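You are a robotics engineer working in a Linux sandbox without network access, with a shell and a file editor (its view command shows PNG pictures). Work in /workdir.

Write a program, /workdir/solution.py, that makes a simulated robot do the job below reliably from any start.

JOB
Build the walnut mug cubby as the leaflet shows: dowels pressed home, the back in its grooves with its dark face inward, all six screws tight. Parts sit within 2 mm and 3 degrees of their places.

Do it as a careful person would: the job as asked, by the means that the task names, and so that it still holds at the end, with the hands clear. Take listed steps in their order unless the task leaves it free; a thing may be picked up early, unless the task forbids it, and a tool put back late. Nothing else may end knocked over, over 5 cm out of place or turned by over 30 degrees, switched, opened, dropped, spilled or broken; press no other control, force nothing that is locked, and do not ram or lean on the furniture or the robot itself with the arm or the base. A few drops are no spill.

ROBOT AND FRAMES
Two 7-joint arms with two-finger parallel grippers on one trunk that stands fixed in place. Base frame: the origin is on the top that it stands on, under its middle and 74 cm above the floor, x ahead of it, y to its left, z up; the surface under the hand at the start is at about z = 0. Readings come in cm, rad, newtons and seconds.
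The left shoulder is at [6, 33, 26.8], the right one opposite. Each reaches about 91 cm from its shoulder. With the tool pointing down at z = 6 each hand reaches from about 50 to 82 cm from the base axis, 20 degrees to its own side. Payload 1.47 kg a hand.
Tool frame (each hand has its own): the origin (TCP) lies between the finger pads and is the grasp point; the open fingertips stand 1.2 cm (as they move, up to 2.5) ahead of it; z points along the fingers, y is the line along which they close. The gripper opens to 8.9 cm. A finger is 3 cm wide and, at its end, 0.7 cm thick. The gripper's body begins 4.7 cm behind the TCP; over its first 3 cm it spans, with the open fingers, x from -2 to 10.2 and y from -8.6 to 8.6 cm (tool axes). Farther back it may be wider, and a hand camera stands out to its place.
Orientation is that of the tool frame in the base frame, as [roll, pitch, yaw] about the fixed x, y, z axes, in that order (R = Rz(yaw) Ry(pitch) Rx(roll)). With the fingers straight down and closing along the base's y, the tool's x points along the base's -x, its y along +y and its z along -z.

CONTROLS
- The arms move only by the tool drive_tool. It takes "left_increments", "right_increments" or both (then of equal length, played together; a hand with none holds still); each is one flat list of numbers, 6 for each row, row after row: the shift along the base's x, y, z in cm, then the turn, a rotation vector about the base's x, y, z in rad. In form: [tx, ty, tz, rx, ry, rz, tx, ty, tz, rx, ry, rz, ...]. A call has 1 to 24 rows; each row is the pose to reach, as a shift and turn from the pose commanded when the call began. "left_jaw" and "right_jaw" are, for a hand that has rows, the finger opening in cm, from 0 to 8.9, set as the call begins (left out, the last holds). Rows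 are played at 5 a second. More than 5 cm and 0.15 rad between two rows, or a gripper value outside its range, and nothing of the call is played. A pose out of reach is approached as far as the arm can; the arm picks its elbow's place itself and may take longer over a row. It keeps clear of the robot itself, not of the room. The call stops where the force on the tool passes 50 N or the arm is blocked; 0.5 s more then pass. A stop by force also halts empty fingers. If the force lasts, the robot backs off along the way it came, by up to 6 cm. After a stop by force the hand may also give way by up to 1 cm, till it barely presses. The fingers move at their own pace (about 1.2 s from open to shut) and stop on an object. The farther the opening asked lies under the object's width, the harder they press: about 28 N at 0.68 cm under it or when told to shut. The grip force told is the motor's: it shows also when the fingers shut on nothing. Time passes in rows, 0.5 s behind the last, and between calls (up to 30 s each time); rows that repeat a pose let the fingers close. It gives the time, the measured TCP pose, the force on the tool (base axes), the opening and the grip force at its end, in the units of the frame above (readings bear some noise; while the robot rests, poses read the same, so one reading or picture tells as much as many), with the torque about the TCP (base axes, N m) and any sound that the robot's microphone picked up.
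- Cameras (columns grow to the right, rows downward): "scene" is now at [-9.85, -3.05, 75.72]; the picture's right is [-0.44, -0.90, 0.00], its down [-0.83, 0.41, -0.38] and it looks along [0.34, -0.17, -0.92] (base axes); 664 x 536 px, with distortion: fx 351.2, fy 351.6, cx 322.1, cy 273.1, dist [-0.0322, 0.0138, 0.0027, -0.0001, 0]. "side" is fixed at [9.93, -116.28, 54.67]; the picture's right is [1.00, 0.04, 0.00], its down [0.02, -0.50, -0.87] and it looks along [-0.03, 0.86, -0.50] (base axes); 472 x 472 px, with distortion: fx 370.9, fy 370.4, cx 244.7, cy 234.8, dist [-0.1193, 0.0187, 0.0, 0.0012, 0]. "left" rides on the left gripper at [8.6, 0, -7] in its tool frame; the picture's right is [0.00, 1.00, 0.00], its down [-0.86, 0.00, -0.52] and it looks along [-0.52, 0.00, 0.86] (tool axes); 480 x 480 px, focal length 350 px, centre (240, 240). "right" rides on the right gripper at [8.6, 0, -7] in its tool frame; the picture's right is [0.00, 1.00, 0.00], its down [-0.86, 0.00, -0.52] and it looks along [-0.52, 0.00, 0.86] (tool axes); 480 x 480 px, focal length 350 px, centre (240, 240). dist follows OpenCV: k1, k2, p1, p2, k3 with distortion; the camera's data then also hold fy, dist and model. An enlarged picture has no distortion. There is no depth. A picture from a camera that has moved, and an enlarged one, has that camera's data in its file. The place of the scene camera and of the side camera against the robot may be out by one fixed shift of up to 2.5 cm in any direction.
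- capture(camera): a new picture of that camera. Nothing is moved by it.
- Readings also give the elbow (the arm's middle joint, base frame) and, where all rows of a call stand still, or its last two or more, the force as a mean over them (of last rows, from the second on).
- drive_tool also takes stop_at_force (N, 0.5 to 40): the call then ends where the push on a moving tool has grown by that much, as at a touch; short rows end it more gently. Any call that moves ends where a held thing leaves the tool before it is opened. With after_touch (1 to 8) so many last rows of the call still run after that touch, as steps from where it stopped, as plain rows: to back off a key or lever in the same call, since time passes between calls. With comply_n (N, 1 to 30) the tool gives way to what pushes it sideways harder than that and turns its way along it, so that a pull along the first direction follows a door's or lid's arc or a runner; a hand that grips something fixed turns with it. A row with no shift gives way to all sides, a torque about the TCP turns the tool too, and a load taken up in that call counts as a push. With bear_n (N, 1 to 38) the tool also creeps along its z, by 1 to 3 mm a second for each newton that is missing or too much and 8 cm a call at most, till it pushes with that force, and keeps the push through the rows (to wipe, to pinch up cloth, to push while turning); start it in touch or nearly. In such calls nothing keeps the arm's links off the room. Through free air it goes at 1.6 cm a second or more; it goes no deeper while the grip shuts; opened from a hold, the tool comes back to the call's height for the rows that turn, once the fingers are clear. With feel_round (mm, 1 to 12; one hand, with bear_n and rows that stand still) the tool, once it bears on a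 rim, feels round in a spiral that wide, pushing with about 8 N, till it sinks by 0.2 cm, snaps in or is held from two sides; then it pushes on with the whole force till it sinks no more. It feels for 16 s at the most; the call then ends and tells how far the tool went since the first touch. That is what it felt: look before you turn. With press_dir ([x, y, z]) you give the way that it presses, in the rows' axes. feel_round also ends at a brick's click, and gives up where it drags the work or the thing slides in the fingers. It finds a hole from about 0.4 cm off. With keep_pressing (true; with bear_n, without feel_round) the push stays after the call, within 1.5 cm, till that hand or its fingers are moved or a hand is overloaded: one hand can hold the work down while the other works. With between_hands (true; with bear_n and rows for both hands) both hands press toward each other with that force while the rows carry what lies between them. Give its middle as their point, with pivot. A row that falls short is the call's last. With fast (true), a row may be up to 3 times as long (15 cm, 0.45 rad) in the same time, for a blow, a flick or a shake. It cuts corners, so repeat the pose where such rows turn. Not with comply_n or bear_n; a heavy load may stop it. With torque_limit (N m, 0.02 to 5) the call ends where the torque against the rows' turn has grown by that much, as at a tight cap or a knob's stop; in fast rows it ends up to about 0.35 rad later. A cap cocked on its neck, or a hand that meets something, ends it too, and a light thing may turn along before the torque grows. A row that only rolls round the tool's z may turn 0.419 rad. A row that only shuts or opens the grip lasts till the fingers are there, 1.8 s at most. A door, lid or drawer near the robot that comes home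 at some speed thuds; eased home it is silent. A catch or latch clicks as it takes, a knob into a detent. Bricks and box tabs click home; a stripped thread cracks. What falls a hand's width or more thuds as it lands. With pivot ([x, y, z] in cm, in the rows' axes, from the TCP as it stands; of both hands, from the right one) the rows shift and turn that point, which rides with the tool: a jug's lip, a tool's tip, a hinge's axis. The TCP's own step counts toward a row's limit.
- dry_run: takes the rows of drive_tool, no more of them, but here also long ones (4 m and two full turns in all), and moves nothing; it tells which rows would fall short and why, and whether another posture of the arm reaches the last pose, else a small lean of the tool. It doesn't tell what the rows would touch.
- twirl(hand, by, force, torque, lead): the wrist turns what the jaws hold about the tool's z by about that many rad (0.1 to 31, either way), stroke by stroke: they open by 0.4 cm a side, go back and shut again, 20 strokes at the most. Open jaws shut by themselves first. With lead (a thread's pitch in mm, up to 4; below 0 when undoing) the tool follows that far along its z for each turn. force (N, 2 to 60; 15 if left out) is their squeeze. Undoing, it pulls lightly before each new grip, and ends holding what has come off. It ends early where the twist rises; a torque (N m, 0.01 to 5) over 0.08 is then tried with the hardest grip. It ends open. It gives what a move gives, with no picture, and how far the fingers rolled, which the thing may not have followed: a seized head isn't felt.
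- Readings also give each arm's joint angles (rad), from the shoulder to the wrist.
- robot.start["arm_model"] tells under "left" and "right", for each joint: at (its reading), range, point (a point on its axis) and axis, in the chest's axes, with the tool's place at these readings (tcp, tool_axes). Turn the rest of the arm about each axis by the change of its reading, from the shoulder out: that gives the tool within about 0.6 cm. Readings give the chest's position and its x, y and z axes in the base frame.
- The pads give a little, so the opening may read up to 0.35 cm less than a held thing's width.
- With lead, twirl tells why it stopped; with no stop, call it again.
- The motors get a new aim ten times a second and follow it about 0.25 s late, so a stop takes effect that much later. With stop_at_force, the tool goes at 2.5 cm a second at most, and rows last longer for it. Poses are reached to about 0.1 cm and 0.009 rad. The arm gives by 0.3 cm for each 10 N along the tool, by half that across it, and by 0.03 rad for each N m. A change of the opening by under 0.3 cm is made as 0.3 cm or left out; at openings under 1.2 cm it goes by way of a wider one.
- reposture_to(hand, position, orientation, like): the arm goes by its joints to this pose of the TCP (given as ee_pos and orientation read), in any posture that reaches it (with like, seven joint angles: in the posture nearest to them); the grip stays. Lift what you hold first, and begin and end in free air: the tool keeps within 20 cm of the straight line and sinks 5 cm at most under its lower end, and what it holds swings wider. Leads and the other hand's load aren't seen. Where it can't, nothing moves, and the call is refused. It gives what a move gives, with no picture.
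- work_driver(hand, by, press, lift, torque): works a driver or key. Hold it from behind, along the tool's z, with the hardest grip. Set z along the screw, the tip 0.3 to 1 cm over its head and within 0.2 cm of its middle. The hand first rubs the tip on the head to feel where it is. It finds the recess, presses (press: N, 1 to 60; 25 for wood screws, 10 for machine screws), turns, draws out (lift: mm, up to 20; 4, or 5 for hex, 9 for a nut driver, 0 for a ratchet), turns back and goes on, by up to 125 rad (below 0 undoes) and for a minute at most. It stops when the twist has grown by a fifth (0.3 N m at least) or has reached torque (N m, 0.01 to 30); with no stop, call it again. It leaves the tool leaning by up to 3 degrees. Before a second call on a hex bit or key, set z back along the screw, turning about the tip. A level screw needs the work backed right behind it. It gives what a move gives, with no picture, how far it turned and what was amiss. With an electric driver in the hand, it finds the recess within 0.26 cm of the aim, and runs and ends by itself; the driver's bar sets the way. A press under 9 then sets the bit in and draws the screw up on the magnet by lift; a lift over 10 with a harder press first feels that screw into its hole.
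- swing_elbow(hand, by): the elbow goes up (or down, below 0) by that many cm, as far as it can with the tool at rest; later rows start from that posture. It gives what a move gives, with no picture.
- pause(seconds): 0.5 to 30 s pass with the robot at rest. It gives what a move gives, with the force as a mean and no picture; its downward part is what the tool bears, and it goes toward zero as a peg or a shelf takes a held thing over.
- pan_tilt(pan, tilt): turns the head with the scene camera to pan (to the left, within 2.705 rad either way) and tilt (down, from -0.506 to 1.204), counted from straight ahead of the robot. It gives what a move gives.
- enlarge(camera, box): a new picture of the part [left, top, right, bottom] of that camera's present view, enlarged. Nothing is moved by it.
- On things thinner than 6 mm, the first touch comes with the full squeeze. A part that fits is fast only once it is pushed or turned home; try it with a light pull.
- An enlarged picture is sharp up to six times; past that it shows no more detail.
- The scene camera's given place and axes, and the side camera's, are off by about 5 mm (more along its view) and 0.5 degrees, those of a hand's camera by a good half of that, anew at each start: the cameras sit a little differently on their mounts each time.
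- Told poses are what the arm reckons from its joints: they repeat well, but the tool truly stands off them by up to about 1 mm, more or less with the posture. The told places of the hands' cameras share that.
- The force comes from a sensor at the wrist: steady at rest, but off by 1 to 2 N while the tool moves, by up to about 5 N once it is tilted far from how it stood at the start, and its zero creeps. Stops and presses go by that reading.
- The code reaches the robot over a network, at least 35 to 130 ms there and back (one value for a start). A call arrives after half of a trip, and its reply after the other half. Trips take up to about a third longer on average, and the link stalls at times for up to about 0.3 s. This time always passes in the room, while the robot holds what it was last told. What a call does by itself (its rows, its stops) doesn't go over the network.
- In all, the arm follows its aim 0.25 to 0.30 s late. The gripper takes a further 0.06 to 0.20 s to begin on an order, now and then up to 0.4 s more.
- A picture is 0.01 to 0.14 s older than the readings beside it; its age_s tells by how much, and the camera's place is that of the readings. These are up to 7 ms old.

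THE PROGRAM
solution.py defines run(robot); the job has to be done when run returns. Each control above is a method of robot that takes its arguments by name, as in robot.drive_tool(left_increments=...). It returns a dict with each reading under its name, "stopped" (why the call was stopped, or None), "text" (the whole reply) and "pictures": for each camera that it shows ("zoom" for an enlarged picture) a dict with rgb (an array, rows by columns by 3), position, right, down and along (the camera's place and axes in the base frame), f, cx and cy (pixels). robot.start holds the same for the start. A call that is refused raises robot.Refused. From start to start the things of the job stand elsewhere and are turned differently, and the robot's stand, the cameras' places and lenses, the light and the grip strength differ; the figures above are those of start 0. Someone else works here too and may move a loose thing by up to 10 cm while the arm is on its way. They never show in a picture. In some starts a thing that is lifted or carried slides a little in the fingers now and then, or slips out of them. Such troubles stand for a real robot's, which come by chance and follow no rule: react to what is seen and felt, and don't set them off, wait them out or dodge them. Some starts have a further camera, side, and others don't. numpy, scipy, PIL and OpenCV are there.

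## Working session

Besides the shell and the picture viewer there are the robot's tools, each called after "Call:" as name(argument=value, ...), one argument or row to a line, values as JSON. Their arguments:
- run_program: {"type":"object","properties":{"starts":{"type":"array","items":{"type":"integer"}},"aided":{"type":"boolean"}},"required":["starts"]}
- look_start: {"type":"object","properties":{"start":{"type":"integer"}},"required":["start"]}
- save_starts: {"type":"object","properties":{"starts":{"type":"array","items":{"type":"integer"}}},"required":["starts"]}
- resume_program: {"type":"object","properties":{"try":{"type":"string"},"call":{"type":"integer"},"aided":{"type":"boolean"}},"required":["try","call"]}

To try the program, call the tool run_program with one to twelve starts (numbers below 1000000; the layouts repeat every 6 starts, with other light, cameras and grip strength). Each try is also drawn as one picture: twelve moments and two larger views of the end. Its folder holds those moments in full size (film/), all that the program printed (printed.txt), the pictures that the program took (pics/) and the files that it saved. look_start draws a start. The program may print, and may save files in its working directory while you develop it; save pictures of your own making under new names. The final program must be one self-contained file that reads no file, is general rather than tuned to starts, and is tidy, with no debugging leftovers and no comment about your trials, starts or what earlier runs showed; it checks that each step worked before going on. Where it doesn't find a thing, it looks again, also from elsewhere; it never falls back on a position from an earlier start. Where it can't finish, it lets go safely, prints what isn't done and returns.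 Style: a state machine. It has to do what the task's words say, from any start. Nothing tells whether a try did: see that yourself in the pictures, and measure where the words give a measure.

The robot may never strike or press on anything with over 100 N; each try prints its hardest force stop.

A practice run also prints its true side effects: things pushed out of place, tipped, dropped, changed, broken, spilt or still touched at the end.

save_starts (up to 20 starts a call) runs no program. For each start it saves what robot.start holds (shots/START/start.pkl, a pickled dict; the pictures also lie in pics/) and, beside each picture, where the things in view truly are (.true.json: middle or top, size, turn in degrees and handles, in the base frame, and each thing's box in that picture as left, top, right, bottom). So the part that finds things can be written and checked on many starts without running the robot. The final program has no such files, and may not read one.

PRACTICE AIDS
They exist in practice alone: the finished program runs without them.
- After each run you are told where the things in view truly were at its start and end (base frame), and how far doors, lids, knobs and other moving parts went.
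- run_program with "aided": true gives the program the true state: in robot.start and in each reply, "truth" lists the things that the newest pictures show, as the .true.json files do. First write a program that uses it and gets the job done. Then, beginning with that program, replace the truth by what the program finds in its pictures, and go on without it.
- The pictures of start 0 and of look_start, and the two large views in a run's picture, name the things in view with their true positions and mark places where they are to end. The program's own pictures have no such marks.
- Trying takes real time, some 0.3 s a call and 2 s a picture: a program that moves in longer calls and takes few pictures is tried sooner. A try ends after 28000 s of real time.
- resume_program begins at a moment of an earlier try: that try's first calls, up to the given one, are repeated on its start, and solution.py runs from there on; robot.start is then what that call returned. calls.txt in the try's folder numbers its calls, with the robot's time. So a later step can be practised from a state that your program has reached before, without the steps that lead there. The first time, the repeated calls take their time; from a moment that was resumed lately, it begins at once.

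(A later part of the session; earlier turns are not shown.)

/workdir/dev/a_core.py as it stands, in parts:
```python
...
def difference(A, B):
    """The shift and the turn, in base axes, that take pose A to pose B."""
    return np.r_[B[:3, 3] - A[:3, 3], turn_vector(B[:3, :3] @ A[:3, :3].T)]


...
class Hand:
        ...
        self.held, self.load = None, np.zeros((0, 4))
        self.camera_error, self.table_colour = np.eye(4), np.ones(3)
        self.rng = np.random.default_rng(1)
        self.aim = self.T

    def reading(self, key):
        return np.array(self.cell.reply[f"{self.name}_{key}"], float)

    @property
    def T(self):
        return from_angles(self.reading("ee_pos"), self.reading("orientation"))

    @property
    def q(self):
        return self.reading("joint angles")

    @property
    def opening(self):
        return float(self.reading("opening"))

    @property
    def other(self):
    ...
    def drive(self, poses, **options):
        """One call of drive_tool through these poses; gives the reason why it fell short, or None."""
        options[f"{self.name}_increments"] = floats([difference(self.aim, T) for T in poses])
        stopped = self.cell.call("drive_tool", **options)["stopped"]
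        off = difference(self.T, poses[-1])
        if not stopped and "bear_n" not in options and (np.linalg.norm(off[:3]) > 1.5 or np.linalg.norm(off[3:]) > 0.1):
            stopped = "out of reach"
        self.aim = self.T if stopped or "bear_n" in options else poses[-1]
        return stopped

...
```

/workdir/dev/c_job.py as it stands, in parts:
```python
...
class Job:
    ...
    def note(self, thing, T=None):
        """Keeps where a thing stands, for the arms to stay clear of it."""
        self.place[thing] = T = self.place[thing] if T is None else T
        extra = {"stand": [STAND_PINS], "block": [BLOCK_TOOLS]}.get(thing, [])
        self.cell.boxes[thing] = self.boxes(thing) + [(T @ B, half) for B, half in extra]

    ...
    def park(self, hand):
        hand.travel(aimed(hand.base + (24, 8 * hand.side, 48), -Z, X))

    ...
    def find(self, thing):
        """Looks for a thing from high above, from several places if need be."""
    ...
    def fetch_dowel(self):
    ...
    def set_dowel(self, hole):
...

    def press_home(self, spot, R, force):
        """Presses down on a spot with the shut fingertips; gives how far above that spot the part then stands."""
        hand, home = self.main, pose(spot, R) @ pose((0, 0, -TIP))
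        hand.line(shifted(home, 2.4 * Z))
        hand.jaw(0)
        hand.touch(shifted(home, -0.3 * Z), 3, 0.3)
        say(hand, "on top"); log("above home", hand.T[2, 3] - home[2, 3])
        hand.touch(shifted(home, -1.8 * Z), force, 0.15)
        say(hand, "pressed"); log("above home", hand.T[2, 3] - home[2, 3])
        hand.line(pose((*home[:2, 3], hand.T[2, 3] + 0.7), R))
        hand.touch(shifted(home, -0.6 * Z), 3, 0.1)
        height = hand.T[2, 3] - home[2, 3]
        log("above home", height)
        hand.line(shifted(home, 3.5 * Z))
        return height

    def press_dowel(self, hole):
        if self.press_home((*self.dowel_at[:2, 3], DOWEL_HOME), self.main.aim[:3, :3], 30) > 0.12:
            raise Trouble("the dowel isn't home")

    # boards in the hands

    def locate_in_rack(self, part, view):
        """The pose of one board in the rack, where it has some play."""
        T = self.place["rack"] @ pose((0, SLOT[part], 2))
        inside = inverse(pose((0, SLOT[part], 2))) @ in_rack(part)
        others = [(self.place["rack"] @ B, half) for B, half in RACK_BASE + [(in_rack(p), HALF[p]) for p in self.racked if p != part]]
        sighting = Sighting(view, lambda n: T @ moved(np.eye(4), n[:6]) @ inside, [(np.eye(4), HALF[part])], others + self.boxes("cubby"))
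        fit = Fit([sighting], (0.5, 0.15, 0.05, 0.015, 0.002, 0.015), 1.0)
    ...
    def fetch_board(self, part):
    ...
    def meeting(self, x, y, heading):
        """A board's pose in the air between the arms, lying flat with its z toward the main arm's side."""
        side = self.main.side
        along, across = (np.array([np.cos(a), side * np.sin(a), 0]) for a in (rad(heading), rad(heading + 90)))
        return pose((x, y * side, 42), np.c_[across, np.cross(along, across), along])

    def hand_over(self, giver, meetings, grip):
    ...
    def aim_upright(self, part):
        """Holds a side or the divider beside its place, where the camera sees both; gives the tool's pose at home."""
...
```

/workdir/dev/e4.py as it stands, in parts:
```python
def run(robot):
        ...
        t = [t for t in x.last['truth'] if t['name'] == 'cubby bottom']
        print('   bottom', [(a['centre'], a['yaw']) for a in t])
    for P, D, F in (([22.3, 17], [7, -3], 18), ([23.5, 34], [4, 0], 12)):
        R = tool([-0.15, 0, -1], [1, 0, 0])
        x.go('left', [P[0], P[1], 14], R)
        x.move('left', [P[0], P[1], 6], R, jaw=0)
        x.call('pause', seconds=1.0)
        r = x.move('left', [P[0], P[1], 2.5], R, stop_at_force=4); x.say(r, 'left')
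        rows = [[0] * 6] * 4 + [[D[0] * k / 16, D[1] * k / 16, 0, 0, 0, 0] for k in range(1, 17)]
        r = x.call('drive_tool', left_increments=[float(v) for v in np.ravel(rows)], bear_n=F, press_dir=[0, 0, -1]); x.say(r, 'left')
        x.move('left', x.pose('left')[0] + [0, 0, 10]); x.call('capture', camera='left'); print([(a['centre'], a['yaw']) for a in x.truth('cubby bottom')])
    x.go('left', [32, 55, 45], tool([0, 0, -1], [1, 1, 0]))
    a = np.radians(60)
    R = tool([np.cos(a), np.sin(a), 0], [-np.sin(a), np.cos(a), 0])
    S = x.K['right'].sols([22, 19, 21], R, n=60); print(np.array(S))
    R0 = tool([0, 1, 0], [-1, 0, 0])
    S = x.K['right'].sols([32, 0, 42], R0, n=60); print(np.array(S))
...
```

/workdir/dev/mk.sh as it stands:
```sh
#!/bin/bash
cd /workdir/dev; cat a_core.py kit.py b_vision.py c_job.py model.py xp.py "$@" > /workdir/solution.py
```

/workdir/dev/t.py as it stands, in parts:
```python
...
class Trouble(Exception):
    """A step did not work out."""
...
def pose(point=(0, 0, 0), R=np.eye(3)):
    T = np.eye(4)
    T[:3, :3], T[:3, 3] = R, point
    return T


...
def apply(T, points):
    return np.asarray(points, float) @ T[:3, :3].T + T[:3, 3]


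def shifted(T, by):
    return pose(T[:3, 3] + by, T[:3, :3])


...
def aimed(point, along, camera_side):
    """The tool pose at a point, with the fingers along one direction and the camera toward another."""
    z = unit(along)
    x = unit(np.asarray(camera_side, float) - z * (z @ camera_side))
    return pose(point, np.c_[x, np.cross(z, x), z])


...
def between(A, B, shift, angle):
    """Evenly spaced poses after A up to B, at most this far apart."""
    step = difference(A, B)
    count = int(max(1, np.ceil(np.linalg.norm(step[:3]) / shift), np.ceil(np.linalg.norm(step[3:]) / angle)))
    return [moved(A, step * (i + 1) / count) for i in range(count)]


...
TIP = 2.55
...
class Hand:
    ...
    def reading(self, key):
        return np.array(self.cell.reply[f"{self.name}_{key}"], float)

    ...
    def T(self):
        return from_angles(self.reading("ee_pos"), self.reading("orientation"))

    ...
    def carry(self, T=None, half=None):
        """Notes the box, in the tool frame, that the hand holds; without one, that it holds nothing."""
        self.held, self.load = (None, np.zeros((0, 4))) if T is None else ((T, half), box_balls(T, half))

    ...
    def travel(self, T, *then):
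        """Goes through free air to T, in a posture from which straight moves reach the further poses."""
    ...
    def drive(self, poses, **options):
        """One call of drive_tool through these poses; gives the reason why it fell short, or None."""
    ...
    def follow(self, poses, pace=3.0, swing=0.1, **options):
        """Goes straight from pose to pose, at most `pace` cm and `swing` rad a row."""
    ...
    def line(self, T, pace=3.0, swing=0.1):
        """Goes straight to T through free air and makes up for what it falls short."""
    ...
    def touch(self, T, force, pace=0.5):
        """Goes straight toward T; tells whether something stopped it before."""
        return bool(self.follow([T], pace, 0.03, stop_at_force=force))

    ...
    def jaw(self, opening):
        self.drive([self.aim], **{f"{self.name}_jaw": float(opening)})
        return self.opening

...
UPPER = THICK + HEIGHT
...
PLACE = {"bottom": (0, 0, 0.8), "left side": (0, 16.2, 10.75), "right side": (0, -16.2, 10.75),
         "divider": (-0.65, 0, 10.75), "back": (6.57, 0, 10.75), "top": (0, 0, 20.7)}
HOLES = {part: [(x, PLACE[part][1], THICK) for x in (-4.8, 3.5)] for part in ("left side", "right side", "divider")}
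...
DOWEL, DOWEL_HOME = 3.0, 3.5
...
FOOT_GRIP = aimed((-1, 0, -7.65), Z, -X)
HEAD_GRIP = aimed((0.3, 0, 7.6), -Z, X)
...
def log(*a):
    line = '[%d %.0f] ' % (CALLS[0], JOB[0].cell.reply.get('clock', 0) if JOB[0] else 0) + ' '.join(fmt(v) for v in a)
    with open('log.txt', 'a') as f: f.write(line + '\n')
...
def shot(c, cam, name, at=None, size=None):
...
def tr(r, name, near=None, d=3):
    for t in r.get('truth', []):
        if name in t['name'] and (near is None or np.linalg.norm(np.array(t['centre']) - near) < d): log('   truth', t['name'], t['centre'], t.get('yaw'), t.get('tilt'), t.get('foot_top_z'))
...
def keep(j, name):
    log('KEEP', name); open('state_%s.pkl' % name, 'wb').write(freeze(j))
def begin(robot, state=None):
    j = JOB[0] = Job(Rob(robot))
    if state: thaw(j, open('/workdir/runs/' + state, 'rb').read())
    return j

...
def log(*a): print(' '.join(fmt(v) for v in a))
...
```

```bash
cd /workdir/dev; cat > e18.py <<'E'
def run(robot):
    j = begin(robot, '021_start5/state_left.pkl'); c = j.cell; h = j.main
    R = aimed((0, 0, 0), -Z, j.place['cubby'][:3, 0])[:3, :3]
    at = lambda x, z=0: pose(apply(j.place['cubby'], (x, 16.2, UPPER + z)), R) @ pose((0, 0, -TIP))
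    h.jaw(0); h.travel(at(0, 5), at(0))
    for x, top in ((-.65, 44), (-6, 44), (5.5, 44), (-.65, 47)):
        h.line(at(x, 1.6)); zero = h.reading('wrist_force'); h.touch(at(x, -.5), 3, .2); a = h.T[2, 3] - at(x)[2, 3]
        for k in range(10):
            F = h.reading('wrist_force') - zero
            step = np.r_[0.015 * F[:2], -np.clip(0.022 * (top - F[2]), -0.1, 0.45)]
            if h.follow([shifted(h.aim, step)] * 2, .15): break
            log('   ', h.reading('wrist_force') - zero, h.reading('ft_torque'), 'at', h.T[:3, 3] - at(x)[:3, 3], 'aim', h.aim[:3, 3] - at(x)[:3, 3])
        h.line(at(x, 1.6), .5); h.touch(at(x, -.5), 3, .2); log(x, top, a, h.T[2, 3] - at(x)[2, 3])
        h.line(at(x, 1.6))
    tr(shot(c, 'side', 's5'), 'cubby side')
E
./mk.sh e18.py
```

```text
(no output)
```

Call:
resume_program(
  try="021_start5",
  call=278,
  aided=true,
)

```text
start 5: the program ran to its end; ended at 517 s after 48 calls; force stops 0; side effects: none; picture: runs/023_start5/film.png
truly, at the start (base frame, cm): cubby bottom middle [21.4, 25.7, 0.8], turned -96.0 degrees; cubby side middle [24.2, 73.5, 8.3], turned 17.0 degrees; cubby side middle [27.4, 63.0, 8.3], turned 17.0 degrees; cubby divider middle [25.8, 68.2, 7.7], turned 17.0 degrees; cubby back middle [28.9, 57.9, 10.5], turned 17.0 degrees; cubby top middle [22.5, 79.3, 8.3], turned 17.0 degrees; wooden dowel middle [11.6, -2.9, 3.0], turned -82.0 degrees; wooden dowel middle [12.0, -5.9, 3.0], turned -82.0 degrees; wooden dowel middle [13.3, -14.8, 3.0], turned -82.0 degrees; wooden dowel middle [13.8, -17.8, 3.0], turned -82.0 degrees; wooden dowel middle [15.4, -8.4, 3.0], turned -82.0 degrees; wooden dowel middle [15.9, -11.4, 3.0], turned -82.0 degrees; cross screwdriver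 middle [31.0, -5.9, 10.1], turned -90.0 degrees; electric cross screwdriver middle [30.9, -14.3, 15.9], turned -90.0 degrees; way bar (green end pushed in: it drives in; red: o middle [30.4, -14.3, 10.8], slid to 0.5 (shut -0.5, open 0.5); board holder middle [25.6, 68.7, 2.0], turned -73.0 degrees
truly, at the end (base frame, cm): cubby bottom middle [28.6, 23.5, 0.8], turned -90.0 degrees; cubby side middle [28.5, 39.7, 11.5], turned 0.0 degrees; cubby side middle [27.4, 63.0, 8.3], turned 17.0 degrees; cubby divider middle [25.8, 68.2, 7.7], turned 17.0 degrees; cubby back middle [28.9, 57.9, 10.5], turned 17.0 degrees; cubby top middle [22.5, 79.3, 8.3], turned 17.0 degrees; wood screw middle [12.4, -8.8, 2.3], turned -82.0 degrees; wooden dowel middle [13.3, -14.8, 3.0], turned -82.0 degrees; wooden dowel middle [13.8, -17.8, 3.0], turned -82.0 degrees; wood screw middle [14.5, -2.5, 2.3], turned -82.0 degrees; wood screw middle [15.0, -5.5, 2.3], turned -82.0 degrees; wooden dowel middle [15.4, -8.4, 3.0], turned -82.0 degrees; wooden dowel middle [15.8, -11.4, 3.0], turned -82.0 degrees; leaflet middle [54.7, 22.4, 13.3], turned -106.0 degrees; board holder middle [25.6, 68.7, 2.0], turned -73.0 degrees; electric cross screwdriver middle [30.9, -14.3, 15.9], turned -90.0 degrees
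truly, parts that move: way bar (green end pushed in: it drives in; red: o slides from -5 (shut) to 5 (open) mm: 5 at the start, 5 to 5 on the way, 5 at the end
```

```bash
cd /workdir/runs; cat $(ls -d 0* | tail -1)/log.txt | cut -c1-200
```

```text
[284 461]     [-3.9 -1.   9.2] [-0.06  0.24  0.01] at [-0.062  0.017  0.7  ] aim [-0.072 -0.006  0.26 ]
[285 462]     [-6.  -0.7 17.9] [-0.12  0.39  0.01] at [-0.052  0.007  0.7  ] aim [-0.13  -0.021 -0.19 ]
[286 464]     [-7.6 -3.2 25.6] [-0.1   0.53  0.01] at [-0.022  0.067  0.71 ] aim [-0.22  -0.032 -0.64 ]
[291 470] -0.65 44 0.71 0.71
[295 475]     [-2.7 -0.9  8.4] [-0.12  0.2   0.01] at [ 0.028 -0.017  0.72 ] aim [ 0.018 -0.038  0.28 ]
[296 477]     [-4.7 -1.  17.5] [-0.09  0.31  0.  ] at [ 0.018 -0.027  0.72 ] aim [-0.022 -0.052 -0.17 ]
[297 478]     [-7.7 -2.6 25.6] [-0.14  0.49  0.02] at [-0.012  0.003  0.69 ] aim [-0.093 -0.067 -0.62 ]
[302 485] -6 44 0.73 0.69
[306 491]     [-1.9  0.4  7.9] [-0.04 -0.06  0.01] at [ 0.068 -0.041  0.7  ] aim [ 0.054 -0.034  0.26 ]
[307 492]     [-3.3 -2.2 16.5] [-0.07  0.15  0.02] at [0.138 0.009 0.66 ] aim [ 0.025 -0.028 -0.19 ]
[308 494]     [-4.5 -1.3 23.6] [-0.04  0.36  0.01] at [0.248 0.009 0.61 ] aim [-0.024 -0.061 -0.64 ]
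[313 500] 5.5 44 0.71 0.62
[317 506]     [-3.5 -0.6  8.9] [-0.12  0.09 -0.02] at [0.028 0.017 0.61 ] aim [0.002 0.007 0.17 ]
[318 508]     [-6.2 -1.  17.9] [-0.07  0.22 -0.02] at [0.028 0.017 0.61 ] aim [-0.05  -0.002 -0.28 ]
[319 509]     [-5.3 -2.1 24.4] [-0.14  0.38 -0.02] at [0.028 0.047 0.61 ] aim [-0.143 -0.017 -0.73 ]
[324 516] -0.65 47 0.62 0.62
[326 517]    truth cubby side [28.5 39.7 11.5] 0 90 [ 2.3 20.6]
[326 517]    truth cubby side [27.4 63.   8.3] 17 90 [ 0.8 15.8]
```

```bash
cd /workdir/dev; python3 - <<'E'
s=open('a_core.py').read()
old=s[s.index('        off = difference(self.T, poses[-1])'):s.index('        self.aim = self.T if stopped or')]
new='''        off, free = difference(self.T, poses[-1]), "bear_n" not in options and np.linalg.norm(self.force) < 15
        if not stopped and free and (np.linalg.norm(off[:3]) > 1.5 or np.linalg.norm(off[3:]) > 0.1):
            stopped = "out of reach"
'''
s=s.replace(old,new)
s=s.replace('''    @property
    def other(self):''','''    @property
    def force(self):
        return self.reading("wrist_force")

    @property
    def other(self):''')
open('a_core.py','w').write(s)
E
cat > e18.py <<'E'
def run(robot):
    j = begin(robot, '021_start5/state_left.pkl'); c = j.cell; h = j.main
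    R = aimed((0, 0, 0), -Z, j.place['cubby'][:3, 0])[:3, :3]
    at = lambda x, z=0: pose(apply(j.place['cubby'], (x, 16.2, UPPER + z)), R) @ pose((0, 0, -TIP))
    h.jaw(0); h.travel(at(0, 5), at(0))
    for x, top in ((-.65, 44), (-6, 44), (5.5, 44), (-.65, 47)):
        h.line(at(x, 1.6)); zero = h.reading('wrist_force'); h.touch(at(x, -.5), 3, .2); a = h.T[2, 3] - at(x)[2, 3]
        for k in range(10):
            F = h.reading('wrist_force') - zero
            step = np.r_[0.04 * F[:2], -np.clip(0.045 * (top - F[2]), -0.1, 0.55)]
            if h.follow([shifted(h.aim, step)] * 2, .15): break
            log('   ', h.reading('wrist_force') - zero, h.reading('ft_torque'), 'at', h.T[:3, 3] - at(x)[:3, 3], 'aim', h.aim[:3, 3] - at(x)[:3, 3])
        h.line(at(x, 1.6), .5); h.touch(at(x, -.5), 3, .2); log(x, top, a, h.T[2, 3] - at(x)[2, 3])
        h.line(at(x, 1.6))
    tr(shot(c, 'side', 's5'), 'cubby side')
E
./mk.sh e18.py
```

```text
(no output)
```

Call:
resume_program(
  try="021_start5",
  call=278,
  aided=true,
)

```text
start 5: the program ran to its end; ended at 539 s after 64 calls; force stops 0; side effects: none; picture: runs/024_start5/film.png
truly, at the start (base frame, cm): cubby bottom middle [21.4, 25.7, 0.8], turned -96.0 degrees; cubby side middle [24.2, 73.5, 8.3], turned 17.0 degrees; cubby side middle [27.4, 63.0, 8.3], turned 17.0 degrees; cubby divider middle [25.8, 68.2, 7.7], turned 17.0 degrees; cubby back middle [28.9, 57.9, 10.5], turned 17.0 degrees; cubby top middle [22.5, 79.3, 8.3], turned 17.0 degrees; wooden dowel middle [11.6, -2.9, 3.0], turned -82.0 degrees; wooden dowel middle [12.0, -5.9, 3.0], turned -82.0 degrees; wooden dowel middle [13.3, -14.8, 3.0], turned -82.0 degrees; wooden dowel middle [13.8, -17.8, 3.0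], turned -82.0 degrees; wooden dowel middle [15.4, -8.4, 3.0], turned -82.0 degrees; wooden dowel middle [15.9, -11.4, 3.0], turned -82.0 degrees; cross screwdriver middle [31.0, -5.9, 10.1], turned -90.0 degrees; electric cross screwdriver middle [30.9, -14.3, 15.9], turned -90.0 degrees; way bar (green end pushed in: it drives in; red: o middle [30.4, -14.3, 10.8], slid to 0.5 (shut -0.5, open 0.5); board holder middle [25.6, 68.7, 2.0], turned -73.0 degrees
truly, at the end (base frame, cm): cubby bottom middle [28.6, 23.5, 0.8], turned -90.0 degrees; cubby side middle [28.5, 39.7, 11.3], turned 180.0 degrees; cubby side middle [27.4, 63.0, 8.3], turned 17.0 degrees; cubby divider middle [25.8, 68.2, 7.7], turned 17.0 degrees; cubby back middle [28.9, 57.9, 10.5], turned 17.0 degrees; cubby top middle [22.5, 79.3, 8.3], turned 17.0 degrees; wood screw middle [12.4, -8.8, 2.3], turned -82.0 degrees; wooden dowel middle [13.3, -14.8, 3.0], turned -82.0 degrees; wooden dowel middle [13.8, -17.8, 3.0], turned -82.0 degrees; wood screw middle [14.5, -2.5, 2.3], turned -82.0 degrees; wood screw middle [15.0, -5.5, 2.3], turned -82.0 degrees; wooden dowel middle [15.4, -8.4, 3.0], turned -82.0 degrees; wooden dowel middle [15.8, -11.4, 3.0], turned -82.0 degrees; leaflet middle [54.7, 22.4, 13.3], turned -106.0 degrees; board holder middle [25.6, 68.7, 2.0], turned -73.0 degrees; electric cross screwdriver middle [30.9, -14.3, 15.9], turned -90.0 degrees
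truly, parts that move: way bar (green end pushed in: it drives in; red: o slides from -5 (shut) to 5 (open) mm: 5 at the start, 5 to 5 on the way, 5 at the end
```

```bash
cd /workdir/runs; cat $(ls -d 0* | tail -1)/log.txt | cut -c1-200
```

```text
[284 459]     [-2.2  0.4  9.5] [-0.09  0.19 -0.02] at [ 0.068 -0.043  0.72 ] aim [ 0.036 -0.029  0.18 ]
[285 461]     [-5.4 -2.8 21.3] [-0.18  0.43  0.01] at [0.068 0.017 0.71 ] aim [-0.052 -0.013 -0.37 ]
[286 462]     [-5.1 -0.3 29.4] [-0.15  0.59 -0.01] at [ 0.048 -0.033  0.71 ] aim [-0.268 -0.125 -0.92 ]
[287 464]     [-4.6 -0.8 39.1] [-0.13  0.64 -0.01] at [-0.032 -0.033  0.71 ] aim [-0.472 -0.137 -1.47 ]
[288 465]     [-2.7 -1.3 41.7] [-0.18  0.66 -0.01] at [-0.072 -0.033  0.67 ] aim [-0.656 -0.169 -1.691]
[289 466]     [-0.3  0.2 42.5] [-0.19  0.65 -0.02] at [-0.122 -0.063  0.65 ] aim [-0.764 -0.221 -1.794]
[290 467]     [-0.7  0.  42.6] [-0.15  0.58  0.  ] at [-0.122 -0.063  0.65 ] aim [-0.776 -0.213 -1.862]
[291 468]     [ 0.5 -0.6 42.3] [-0.12  0.59  0.01] at [-0.152 -0.063  0.62 ] aim [-0.804 -0.213 -1.925]
[292 469]     [-0.3  0.4 44.4] [-0.09  0.64  0.01] at [-0.142 -0.073  0.62 ] aim [-0.784 -0.237 -2.001]
[293 470]     [-0.2  0.1 44.3] [-0.1   0.66 -0.01] at [-0.142 -0.083  0.61 ] aim [-0.796 -0.221 -1.983]
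[295 475] -0.65 44 0.73 0.61
[299 480]     [-4.6 -1.8 10.4] [-0.11  0.03 -0.01] at [0.008 0.013 0.59 ] aim [ 0.    -0.011  0.05 ]
[300 482]     [-1.8 -2.1 20. ] [-0.12  0.19  0.02] at [-0.002  0.013  0.59 ] aim [-0.184 -0.083 -0.5  ]
[301 483]     [-3.4 -1.5 29.2] [-0.08  0.34 -0.01] at [-0.012 -0.007  0.59 ] aim [-0.256 -0.167 -1.05 ]
[302 485]     [-6.4 -0.7 40.2] [-0.13  0.49 -0.01] at [-0.062 -0.027  0.55 ] aim [-0.392 -0.227 -1.6  ]
[303 486]     [-0.1 -0.1 40.2] [-0.12  0.46 -0.02] at [-0.172 -0.057  0.5  ] aim [-0.648 -0.255 -1.771]
[304 487]     [-2.5 -1.  43. ] [-0.19  0.46  0.  ] at [-0.172 -0.027  0.5  ] aim [-0.652 -0.259 -1.942]
[305 488]     [-1.  -0.5 44.4] [-0.11  0.52 -0.01] at [-0.192 -0.037  0.49 ] aim [-0.752 -0.299 -1.987]
[306 489]     [ 1.2  1.2 43.3] [-0.08  0.48 -0.02] at [-0.222 -0.057  0.47 ] aim [-0.792 -0.319 -1.969]
[307 490]     [-0.6  0.1 44.1] [-0.05  0.43 -0.03] at [-0.212 -0.037  0.47 ] aim [-0.744 -0.271 -2.001]
[308 491]     [-0.2  0.6 44. ] [-0.12  0.49 -0.01] at [-0.212 -0.037  0.47 ] aim [-0.768 -0.267 -1.996]
[310 496] -6 44 0.6 0.52
[314 501]     [-0.7 -1.2  8.4] [-0.04  0.08  0.  ] at [0.038 0.039 0.54 ] aim [-0.02   0.015  0.01 ]
[315 503]     [-2.3 -1.2 17. ] [-0.01  0.33  0.03] at [0.108 0.029 0.5  ] aim [-0.048 -0.033 -0.54 ]
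[316 504]     [-2.6 -0.4 25.1] [-0.03  0.38  0.02] at [ 0.208 -0.001  0.47 ] aim [-0.14  -0.081 -1.09 ]
[317 506]     [-3.8 -1.6 35.2] [-0.04  0.61  0.03] at [0.258 0.019 0.44 ] aim [-0.244 -0.097 -1.64 ]
[318 507]     [-4.2 -1.3 40. ] [-0.02  0.62  0.03] at [ 0.258 -0.001  0.43 ] aim [-0.396 -0.161 -2.036]
[319 509]     [-1.2  0.  42.1] [0.02 0.57 0.02] at [ 0.238 -0.031  0.43 ] aim [-0.564 -0.213 -2.216]
[320 510]     [-1.2  0.  43.8] [0.01 0.67 0.01] at [ 0.238 -0.021  0.43 ] aim [-0.612 -0.213 -2.302]
[321 510]     [ 2.3 -0.1 42.8] [-0.02  0.54 -0.01] at [ 0.228 -0.001  0.42 ] aim [-0.66  -0.213 -2.311]
[322 512]     [-1.  -0.1 45.1] [0.   0.68 0.  ] at [ 0.268 -0.001  0.4  ] aim [-0.568 -0.217 -2.365]
[323 512]     [-0.9 -0.2 45.1] [0.01 0.69 0.01] at [ 0.268 -0.001  0.4  ] aim [-0.608 -0.221 -2.315]
[325 517] 5.5 44 0.56 0.4
[329 523]     [-4.5 -1.2 10.5] [-0.13  0.21 -0.01] at [ 0.048 -0.023  0.43 ] aim [ 0.002 -0.051 -0.12 ]
[330 524]     [-3.2 -1.5 20.2] [-0.13  0.33  0.01] at [ 0.038 -0.033  0.43 ] aim [-0.178 -0.099 -0.67 ]
[331 526]     [-5.5 -0.6 29.6] [-0.14  0.55  0.01] at [ 0.038 -0.053  0.42 ] aim [-0.306 -0.159 -1.22 ]
[332 527]     [-2.8 -3.  38.9] [-0.15  0.64  0.  ] at [-0.002 -0.023  0.42 ] aim [-0.526 -0.183 -1.77 ]
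[333 529]     [-3.1 -1.2 44. ] [-0.15  0.7   0.  ] at [-0.022 -0.053  0.42 ] aim [-0.638 -0.303 -2.135]
[334 530]     [-2.8  0.4 47.4] [-0.11  0.76 -0.01] at [-0.032 -0.093  0.42 ] aim [-0.762 -0.351 -2.27 ]
[335 531]     [ 0.8 -0.2 45.8] [-0.14  0.63 -0.01] at [-0.102 -0.073  0.39 ] aim [-0.874 -0.335 -2.252]
[336 532]     [ 0.8 -0.1 46.1] [-0.15  0.63 -0.01] at [-0.102 -0.073  0.39 ] aim [-0.842 -0.343 -2.306]
[337 533]     [-1.9 -0.2 47. ] [-0.15  0.71 -0.02] at [-0.092 -0.073  0.38 ] aim [-0.81  -0.347 -2.346]
[338 534]     [-0.1  1.2 46.3] [-0.11  0.62 -0.02] at [-0.102 -0.103  0.39 ] aim [-0.886 -0.355 -2.346]
[340 538] -0.65 47 0.43 0.38
[342 539]    truth cubby side [28.5 39.7 11.3] 180 90 [ 2.1 20.4]
[342 539]    truth cubby side [27.4 63.   8.3] 17 90 [ 0.8 15.8]
```

```bash
cd /workdir/dev; cat > e18.py <<'E'
def run(robot):
    j = begin(robot, '021_start5/state_left.pkl'); c = j.cell; h = j.main
    R = aimed((0, 0, 0), -Z, j.place['cubby'][:3, 0])[:3, :3]; ax = j.place['cubby'][:3, 0]
    at = lambda x, z=0: pose(apply(j.place['cubby'], (x, 16.2, UPPER + z)), R) @ pose((0, 0, -TIP))
    h.jaw(0); h.travel(at(0, 5), at(0))
    x, top = -.65 + 0.8, 40
    h.line(at(x, 1.6)); zero = h.force; h.touch(at(x, -.5), 3, .2); a = h.T[2, 3] - at(x)[2, 3]
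    for k in range(12):
        F = h.force - zero
        step = np.r_[0.04 * F[:2], -np.clip(0.045 * (top - F[2]), -0.1, 0.7)]
        mid = shifted(h.aim, step); rows = between(h.aim, mid, .25, .1)
        A = 0.6 if k < 8 else 0.9
        if k >= 4: rows += [shifted(mid, A * np.sin(t) * ax) for t in np.arange(1, 17) * np.pi / 4] + [mid]
        if h.drive(rows): log('stop', c.reply['stopped']); break
        log('   ', h.force - zero, h.reading('ft_torque'), 'at', h.T[:3, 3] - at(x)[:3, 3], 'aim', h.aim[:3, 3] - at(x)[:3, 3])
    h.line(at(x, 1.6), .5)
    for x in (-6, 5.5):
        h.line(at(x, 1.2)); h.touch(at(x, -.5), 3, .2); log(x, top, a, h.T[2, 3] - at(x)[2, 3]); h.line(at(x, 1.2))
    tr(shot(c, 'side', 's5'), 'cubby side')
    j.find('cubby'); keep(j, 'left')
E
./mk.sh e18.py
```

```text
(no output)
```

Call:
resume_program(
  try="021_start5",
  call=278,
  aided=true,
)

```text
start 5: the program ran to its end; ended at 498 s after 27 calls; force stops 1, the hardest at 52 N; side effects: none; picture: runs/025_start5/film.png
truly, at the start (base frame, cm): cubby bottom middle [21.4, 25.7, 0.8], turned -96.0 degrees; cubby side middle [24.2, 73.5, 8.3], turned 17.0 degrees; cubby side middle [27.4, 63.0, 8.3], turned 17.0 degrees; cubby divider middle [25.8, 68.2, 7.7], turned 17.0 degrees; cubby back middle [28.9, 57.9, 10.5], turned 17.0 degrees; cubby top middle [22.5, 79.3, 8.3], turned 17.0 degrees; wooden dowel middle [11.6, -2.9, 3.0], turned -82.0 degrees; wooden dowel middle [12.0, -5.9, 3.0], turned -82.0 degrees; wooden dowel middle [13.3, -14.8, 3.0], turned -82.0 degrees; wooden dowel middle [13.8, -17.8, 3.0], turned -82.0 degrees; wooden dowel middle [15.4, -8.4, 3.0], turned -82.0 degrees; wooden dowel middle [15.9, -11.4,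 3.0], turned -82.0 degrees; cross screwdriver middle [31.0, -5.9, 10.1], turned -90.0 degrees; electric cross screwdriver middle [30.9, -14.3, 15.9], turned -90.0 degrees; way bar (green end pushed in: it drives in; red: o middle [30.4, -14.3, 10.8], slid to 0.5 (shut -0.5, open 0.5); board holder middle [25.6, 68.7, 2.0], turned -73.0 degrees
truly, at the end (base frame, cm): cubby bottom middle [28.5, 23.5, 0.8], turned -90.0 degrees; cubby side middle [28.5, 39.7, 10.8], turned -6.0 degrees; cubby side middle [27.4, 63.0, 8.3], turned 17.0 degrees; cubby divider middle [25.8, 68.2, 7.7], turned 17.0 degrees; cubby back middle [28.9, 57.9, 10.5], turned 17.0 degrees; cubby top middle [22.5, 79.3, 8.3], turned 17.0 degrees; wood screw middle [12.4, -8.8, 2.3], turned -82.0 degrees; wooden dowel middle [13.3, -14.8, 3.0], turned -82.0 degrees; wooden dowel middle [13.8, -17.8, 3.0], turned -82.0 degrees; wood screw middle [14.5, -2.5, 2.3], turned -82.0 degrees; wood screw middle [15.0, -5.5, 2.3], turned -82.0 degrees; wooden dowel middle [15.4, -8.4, 3.0], turned -82.0 degrees; wooden dowel middle [15.8, -11.4, 3.0], turned -82.0 degrees; electric cross screwdriver middle [30.9, -14.3, 15.9], turned -90.0 degrees; cross screwdriver middle [31.0, -5.9, 10.1], turned -90.0 degrees; leaflet middle [54.7, 22.4, 13.3], turned -106.0 degrees
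truly, parts that move: way bar (green end pushed in: it drives in; red: o slides from -5 (shut) to 5 (open) mm: 5 at the start, 5 to 5 on the way, 5 at the end
```

```bash
cd /workdir/runs; cat $(ls -d 0* | tail -1)/log.txt | cut -c1-200
```

```text
[284 459]     [-4.3 -0.2 13.6] [-0.1   0.26  0.01] at [ 0.008 -0.024  0.71 ] aim [-0.018 -0.028  0.01 ]
[285 461]     [-6.4 -2.2 26.5] [-0.12  0.54  0.  ] at [0.008 0.016 0.71 ] aim [-0.19  -0.036 -0.69 ]
[286 462]     [-5.8 -2.  36.5] [-0.18  0.65  0.01] at [-0.022  0.006  0.7  ] aim [-0.446 -0.124 -1.297]
[287 463]     [-1.4 -0.6 36.3] [-0.12  0.59  0.01] at [-0.132 -0.024  0.7  ] aim [-0.678 -0.204 -1.455]
[288 467]     [ 0.1 -0.3 34.3] [-0.04  0.37  0.02] at [-0.222 -0.044  0.42 ] aim [-0.734 -0.228 -1.621]
[289 471]     [-1.4  0.  36.5] [-0.11  0.39  0.  ] at [-0.232 -0.044  0.21 ] aim [-0.73  -0.24  -1.878]
[290 475]     [ 0.6 -0.5 35. ] [-0.09  0.37  0.03] at [-0.242 -0.034  0.05 ] aim [-0.786 -0.24  -2.035]
[291 480]     [-0.5 -0.8 36.9] [-0.1   0.34  0.02] at [-0.192 -0.024 -0.1  ] aim [-0.762 -0.26  -2.26 ]
[292 481] stop stopped in row 4 (left hand): the force on the tool passed its limit at 52 N (the readings are from after the stop); the commanded pose is now the measured one
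[296 487] -6 40 0.71 -0.09
[299 492] 5.5 40 0.71 -0.08
[301 493]    truth cubby side [28.5 39.7 10.8] -6 90 [ 1.6 19.9]
[301 493]    truth cubby side [27.4 63.   8.3] 17 90 [ 0.8 15.8]
[305 498] track cubby [-0.025  0.074  0.139] share 0.897 [0.85  0.917] doubt [0.011 0.014 0.001]
[305 498] KEEP left
```

```bash
cd /workdir/dev
python3 - <<'E'
s=open('c_job.py').read()
old=s[s.index('    def press_home'):s.index('    # boards in the hands')]
new='''    def press_home(self, spot, R, force, sway=None):
        """Presses down on a spot with the shut fingertips, rocking along `sway`; tells whether it went home."""
        hand, home = self.main, pose(spot, R) @ pose((0, 0, -TIP))
        hand.line(shifted(home, 2.6 * Z))
        hand.jaw(0)
        rest, stalls = hand.force, 0
        hand.touch(shifted(home, -0.3 * Z), 3, 0.3)
        for _ in range(20):
            before, push = hand.T[2, 3], hand.force - rest
            goal = shifted(hand.aim, np.r_[0.035 * push[:2], -np.clip(0.04 * (force - push[2]), -0.3, 0.7)])
            rows, firm = between(hand.aim, goal, 0.25, 0.1), push[2] > 0.8 * force
            if firm and sway is not None:
                rows += [shifted(goal, np.sin(k * np.pi / 4) * sway) for k in range(1, 18) if k < 17] + [goal]
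            stopped = hand.drive(rows)
            height = hand.T[2, 3] - home[2, 3]
            log("   press", hand.force - rest, "height", height, stopped)
            stalls += firm and hand.T[2, 3] > before - 0.04
            if stopped or height < -0.6 or stalls > (height > 0.05) * 2:
                break
        hand.line(shifted(home, 3.5 * Z), 1.0)
        return abs(height + 0.2) < 0.32

    def press_dowel(self, hole):
        if not self.press_home((*self.dowel_at[:2, 3], DOWEL_HOME), self.main.aim[:3, :3], 34):
            raise Trouble("the dowel isn't home")

'''
new=new.replace("for k in range(1, 18) if k < 17]","for k in range(1, 17)]")
s=s.replace(old,new)
s+='''
    def set_upright(self, part):
        """Sets a side or the divider on its dowels, and lets go only once it is stuck on them."""
        hand, home = self.main, self.aim_upright(part)
        axes = self.place["cubby"][:3, :2]
        for offset in ((0, 0), (0.12, 0), (-0.12, 0), (0, 0.12), (0, -0.12)):
            T = shifted(home, axes @ offset)
            hand.line(shifted(T, 3.0 * Z))
            hand.line(shifted(T, 2.3 * Z))
            hand.touch(T, 9, 0.12)
            log("first touch", offset, hand.T[:3, 3] - home[:3, 3])
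            if hand.T[2, 3] - home[2, 3] < 1.72:
                break
        else:
            hand.line(shifted(home, 4 * Z))
            raise Trouble(f"the {part} doesn't go onto its dowels")
        hand.touch(shifted(hand.aim, -1.6 * Z), 18, 0.15)
        log("second touch", hand.T[:3, 3] - home[:3, 3])
        hand.jaw(4)
        hand.carry()
        hand.line(shifted(hand.aim, 4 * Z))
        self.built.append(part)
        self.filled += HOLES[part]
        self.note("cubby")

    def press_upright(self, part):
        T = self.place["cubby"]
        spot = apply(T, (0, PLACE[part][1], UPPER))
        if not self.press_home(spot, aimed(spot, -Z, T[:3, 0])[:3, :3], 36, 0.6 * T[:3, 0]):
            raise Trouble(f"the {part} isn't home")
'''
s=s.replace("        self.filled += HOLES[part]\n","")
open('c_job.py','w').write(s)
E
cat > e19.py <<'E'
def run(robot):
    j = begin(robot, '025_start5/state_left.pkl'); c = j.cell; h = j.main
    for part in ('right side', 'divider'):
        for hole in HOLES[part]:
            j.fetch_dowel(); j.set_dowel(hole); j.press_dowel(hole)
        keep(j, 'dowels_' + part[0])
        j.fetch_board(part)
        j.hand_over(j.main, [j.meeting(43, 0, 75), j.meeting(43, -8, 60)], FOOT_GRIP)
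        j.hand_over(j.far, [j.meeting(43, 0, 90), j.meeting(43, -8, 90)], shifted(HEAD_GRIP, 0 * X))
        j.park(j.far)
        j.set_upright(part); j.press_upright(part); j.find('cubby'); keep(j, 'set_' + part[0])
E
./mk.sh e19.py
```

```text
(no output)
```

Call:
resume_program(
  try="025_start5",
  call=305,
)

```text
start 5: the program ran to its end; ended at 968 s after 276 calls; force stops 1, the hardest at 52 N; side effects: none; picture: runs/026_start5/film.png
truly, at the start (base frame, cm): cubby bottom middle [21.4, 25.7, 0.8], turned -96.0 degrees; cubby side middle [24.2, 73.5, 8.3], turned 17.0 degrees; cubby side middle [27.4, 63.0, 8.3], turned 17.0 degrees; cubby divider middle [25.8, 68.2, 7.7], turned 17.0 degrees; cubby back middle [28.9, 57.9, 10.5], turned 17.0 degrees; cubby top middle [22.5, 79.3, 8.3], turned 17.0 degrees; wooden dowel middle [11.6, -2.9, 3.0], turned -82.0 degrees; wooden dowel middle [12.0, -5.9, 3.0], turned -82.0 degrees; wooden dowel middle [13.3, -14.8, 3.0], turned -82.0 degrees; wooden dowel middle [13.8, -17.8, 3.0], turned -82.0 degrees; wooden dowel middle [15.4, -8.4, 3.0], turned -82.0 degrees; wooden dowel middle [15.9, -11.4, 3.0], turned -82.0 degrees; cross screwdriver middle [31.0, -5.9, 10.1], turned -90.0 degrees; electric cross screwdriver middle [30.9, -14.3, 15.9], turned -90.0 degrees; way bar (green end pushed in: it drives in; red: o middle [30.4, -14.3, 10.8], slid to 0.5 (shut -0.5, open 0.5); board holder middle [25.6, 68.7, 2.0], turned -73.0 degrees
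truly, at the end (base frame, cm): cubby bottom middle [28.0, 24.0, 0.8], turned -90.0 degrees; cubby side middle [27.9, 40.2, 10.8], turned 166.0 degrees; cubby side middle [28.1, 7.8, 10.8], turned -139.0 degrees; cubby divider middle [27.3, 24.0, 10.8], turned -171.0 degrees; cubby back middle [28.9, 57.9, 10.5], turned 17.0 degrees; cubby top middle [22.5, 79.3, 8.3], turned 17.0 degrees; wood screw middle [12.4, -8.8, 2.3], turned -82.0 degrees; wooden dowel middle [23.2, 24.0, 2.0], turned -120.0 degrees; wooden dowel middle [31.5, 24.0, 2.0], turned -120.0 degrees; wood screw middle [14.5, -2.5, 2.3], turned -82.0 degrees; wood screw middle [15.0, -5.4, 2.3], turned -82.0 degrees; wooden dowel middle [23.3, 7.8, 2.0], turned -30.0 degrees; wooden dowel middle [31.6, 7.8, 2.0], turned -29.0 degrees; electric cross screwdriver middle [30.9, -14.3, 15.9], turned -90.0 degrees; cross screwdriver middle [31.0, -5.9, 10.1], turned -90.0 degrees; leaflet middle [54.7, 22.4, 13.3], turned -106.0 degrees
truly, parts that move: way bar (green end pushed in: it drives in; red: o slides from -5 (shut) to 5 (open) mm: 5 at the start, 5 to 5 on the way, 5 at the end; electric cross screwdriver shaft turns from 0 (shut) to 360 (open) degrees: -0 at the start, -0 to -0 on the way, -0 at the end
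```

```bash
cd /workdir/runs; cat $(ls -d 0* | tail -1)/log.txt | cut -c1-170 | grep -v "at dowel\|lifted\|giver"
```

```text
[309 504] track stand [-0.007  0.016  0.168] share 0.987 [0.975] doubt [0.01  0.05  0.002]
[318 516] track cubby [ 0.029 -0.044 -0.087] share 0.992 [0.967 1.   ] doubt [0.02  0.013 0.001]
[320 519] touch p [23.8   7.28  5.83] F [-0.4 -0.4 -3.1] M [-0.07 -0.06 -0.01] open 0.76 27.6 {'stopped': 'stopped in row 9 (left hand): the force on the tool changed by 
[320 519] sunk [ 0.081 -0.029  0.43 ]
[321 522] pushed p [23.85  7.26  5.63] F [-0.6  0.7 -1.3] M [-0.07 -0.04  0.  ] open 0.76 27.6 {'stopped': 'stopped in row 8 (left hand): the force on the tool changed by
[321 522] sunk [ 0.031 -0.009  0.63 ]
[327 529]    press [-2.   3.1 13.3] height 0.176 None
[328 530]    press [-2.1  3.7 22.7] height -0.124 None
[329 531]    press [-4.2  6.  34. ] height -0.134 None
[330 532]    press [-3.5  1.7 31.7] height -0.134 None
[337 542] track stand [-0.02  -0.042  0.028] share 0.976 [0.976] doubt [0.008 0.061 0.002]
[346 554] track cubby [ 0.009  0.108 -0.111] share 0.989 [0.931 0.917] doubt [0.013 0.012 0.001]
[348 558] touch p [32.16  7.32  5.74] F [-0.1 -0.9 -2.8] M [-0.1  -0.04 -0.01] open 0.76 27.8 {'stopped': 'stopped in row 9 (left hand): the force on the tool changed by 
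[348 558] sunk [0.044 0.059 0.47 ]
[349 560] pushed p [32.3   7.35  5.53] F [-0.3  0.  -0.7] M [-0.04  0.01  0.01] open 0.76 27.5 {'stopped': 'stopped in row 8 (left hand): the force on the tool changed by
[349 560] sunk [-0.096  0.029  0.68 ]
[355 568]    press [-2.6  2.5 13.3] height 0.258 None
[356 569]    press [-1.6  1.9 18.6] height -0.0823 None
[357 570]    press [-4.3  2.7 31. ] height -0.192 None
[358 571]    press [-1.9 -0.6 33.5] height -0.202 None
[359 572] KEEP dowels_r
[364 582] track rack [-0.05   0.073  0.009] share 0.836 [0.712] doubt [0.018 0.007 0.001]
[369 588] track rack [-0.     0.001  0.006] share 0.783 [0.575] doubt [0.011 0.009 0.001]
[371 589] in rack right side [ 0.114 -0.075  0.007  0.001  0.    -0.001] 0.941 0.971 [0.021 0.028 0.048 0.002 0.002 0.002]
[373 594] at board p [28.94 63.59 16.58] F [-0.3  0.2 -0.3] M [-0.03 -0.04  0.  ] open 3.2 0.2 {'stopped': 'stopped in row 10 (left hand): the force on the tool changed b
[386 621] held left [ 0.403 -0.104  0.017  0.008 -0.     0.004] share 0.994 0.989 doubt [0.053 0.023 0.028 0.001 0.003 0.001]
[389 626] took p [41.97 -7.2  41.99] F [1.7 3.1 0.1] M [ 0.02 -0.09  0.16] open 1.58 28.3 {}
[399 649] held right [ 0.264  0.076 -0.258 -0.012  0.     0.002] share 0.994 0.994 doubt [0.028 0.021 0.044 0.001 0.002 0.002]
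[402 654] took p [42.91  7.38 41.8 ] F [-1.4  1.2 -0.7] M [-0.06 -0.02  0.1 ] open 1.58 27.7 {}
[411 673] track cubby [-0.059  0.239  0.266] share 0.716 [0.667 0.   ] doubt [0.039 0.062 0.003]
[415 675] held left [ 0.024 -0.01   0.068 -0.009  0.002 -0.   ] share 0.995 0.995 doubt [0.023 0.028 0.119 0.001 0.002 0.005]
[418 680] first touch (0, 0) [ 0.003 -0.091  1.601]
[419 683] second touch [ 0.023 -0.081  1.411]
[426 692]    press [-2.6  2.5 13.2] height 1.13 None
[427 693]    press [-4.5  3.8 22.7] height 1.06 None
[428 694]    press [-4.8  5.  30. ] height 0.9 None
[429 699]    press [-1.8  1.2 28. ] height 0.6 None
[430 700]    press [-2.1  2.8 33.6] height 0.59 None
[431 704]    press [-1.8  0.6 30.6] height 0.41 None
[432 708]    press [ 0.2  0.4 30.4] height 0.25 None
[433 712]    press [-2.5 -0.3 32.5] height 0.09 None
[434 716]    press [ 0.2  0.8 33.7] height -3.55e-15 None
[435 720]    press [ 0.2  0.5 33.6] height -0.11 None
[436 725]    press [ 1.  -0.4 33.6] height -0.14 None
[440 729] track cubby [-0.067 -0.043 -0.066] share 0.813 [0.795 0.875] doubt [0.01  0.014 0.001]
[440 729] KEEP set_r
[445 737] track stand [ 0.005  0.023 -0.02 ] share 1 [0.99] doubt [0.009 0.016 0.002]
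[455 752] track cubby [ 0.054 -0.089 -0.439] share 1 [0.829 1.   ] doubt [0.017 0.03  0.001]
[457 755] touch p [23.78 23.65  5.8 ] F [-0.2 -0.2 -1.9] M [-0.04 -0.02  0.  ] open 0.76 27.8 {'stopped': 'stopped in row 8 (left hand): the force on the tool changed by 
[457 755] sunk [-0.001  0.052  0.42 ]
[458 757] pushed p [23.77 23.65  5.57] F [ 0.   0.3 -1.6] M [-0.05  0.04  0.  ] open 0.76 28.1 {'stopped': 'stopped in row 8 (left hand): the force on the tool changed by
[458 757] sunk [0.009 0.052 0.65 ]
[464 765]    press [-3.3  1.  14.3] height 0.142 None
[465 766]    press [-3.2  1.9 23. ] height -0.158 None
[466 767]    press [-7.5  2.8 38.4] height -0.168 None
[467 768]    press [ 0.4  3.3 28.8] height -0.158 None
[476 782] track stand [ 0.011  0.02  -0.043] share 1 [0.605] doubt [0.016 0.017 0.003]
[485 798] track cubby [0.02  0.008 0.259] share 0.906 [0.852 1.   ] doubt [0.01  0.025 0.002]
[487 802] touch p [32.07 23.66  5.75] F [ 1.1 -0.2 -3.3] M [-0.03  0.08  0.03] open 0.76 28.5 {'stopped': 'stopped in row 8 (left hand): the force on the tool changed by 
[487 802] sunk [0.048 0.075 0.46 ]
[488 804] pushed p [32.13 23.7   5.32] F [ 1.2 -0.7 -2.7] M [-0.04  0.02  0.01] open 0.76 27.9 {'stopped': 'stopped in row 10 (left hand): the force on the tool changed b
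[488 804] sunk [-0.012  0.035  0.89 ]
[495 813]    press [-2.1  1.4 14.5] height 0.0771 None
[496 814]    press [-1.6 -1.2 20.6] height -0.273 None
[497 815]    press [ 4.2 -0.1 21.1] height -0.343 None
[498 816]    press [-5.8  3.7 46.8] height -0.443 None
[499 817]    press [ 1.6 -4.6 26.3] height -0.433 None
[500 819] KEEP dowels_d
[505 827] track rack [ 0.034  0.01  -0.022] share 0.771 [0.647] doubt [0.022 0.008 0.001]
[509 832] track rack [-0.427 -0.011 -0.012] share 0.682 [0.483] doubt [0.014 0.008 0.001]
[511 833] in rack divider [ 0.454 -0.011  0.028  0.004  0.     0.001] 0.762 0.77 [0.028 0.046 0.041 0.004 0.002 0.002]
[515 839] at board p [27.28 68.77 13.96] F [ 0.7  0.  -0.9] M [ 0.    0.1  -0.01] open 3.2 0.1 {}
[526 863] held left [ 0.287 -0.109 -0.168  0.01   0.055  0.001] share 0.965 0.965 doubt [0.051 0.024 0.028 0.002 0.003 0.001]
[530 869] took p [42.58 -7.05 41.91] F [2.2 3.6 0.1] M [ 0.11 -0.18  0.22] open 1.58 28.1 {}
[540 892] held right [ 0.237  0.093 -0.209 -0.006  0.002  0.003] share 1 1 doubt [0.031 0.021 0.053 0.001 0.003 0.002]
[543 897] took p [42.93  7.27 41.83] F [-0.1  0.  -1. ] M [-0.38 -0.03 -0.05] open 1.58 27.5 {}
[551 914] track cubby [-0.534  0.456  0.559] share 0.808 [0.764] doubt [0.009 0.026 0.001]
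[555 917] held left [ 0.084  0.     0.088 -0.006 -0.     0.   ] share 1 1 doubt [0.121 0.028 0.112 0.002 0.008 0.007]
[559 922] first touch (0, 0) [0.102 0.002 1.623]
[560 925] second touch [ 0.152 -0.028  1.423]
[567 933]    press [-3.8  0.7 13.8] height 1.18 None
[568 934]    press [-5.1  1.7 23.4] height 1.05 None
[569 936]    press [-4.6  3.  30.1] height 0.9 None
[570 940]    press [-2.3 -0.5 26.3] height 0.56 None
[571 941]    press [-3.3  0.9 32.6] height 0.55 None
[572 945]    press [-2.  -0.3 31.1] height 0.35 None
[573 949]    press [ 1.7  0.2 30.9] height 0.2 None
[574 954]    press [-2.1  0.4 32.7] height 0.02 None
[575 958]    press [-0.8  0.3 33.9] height -0.07 None
[576 962]    press [ 3.3  0.  32.7] height -0.09 None
[581 968] track cubby [-0.029 -0.033  0.021] share 0.83 [0.822] doubt [0.009 0.014 0.001]
[581 968] KEEP set_d
```

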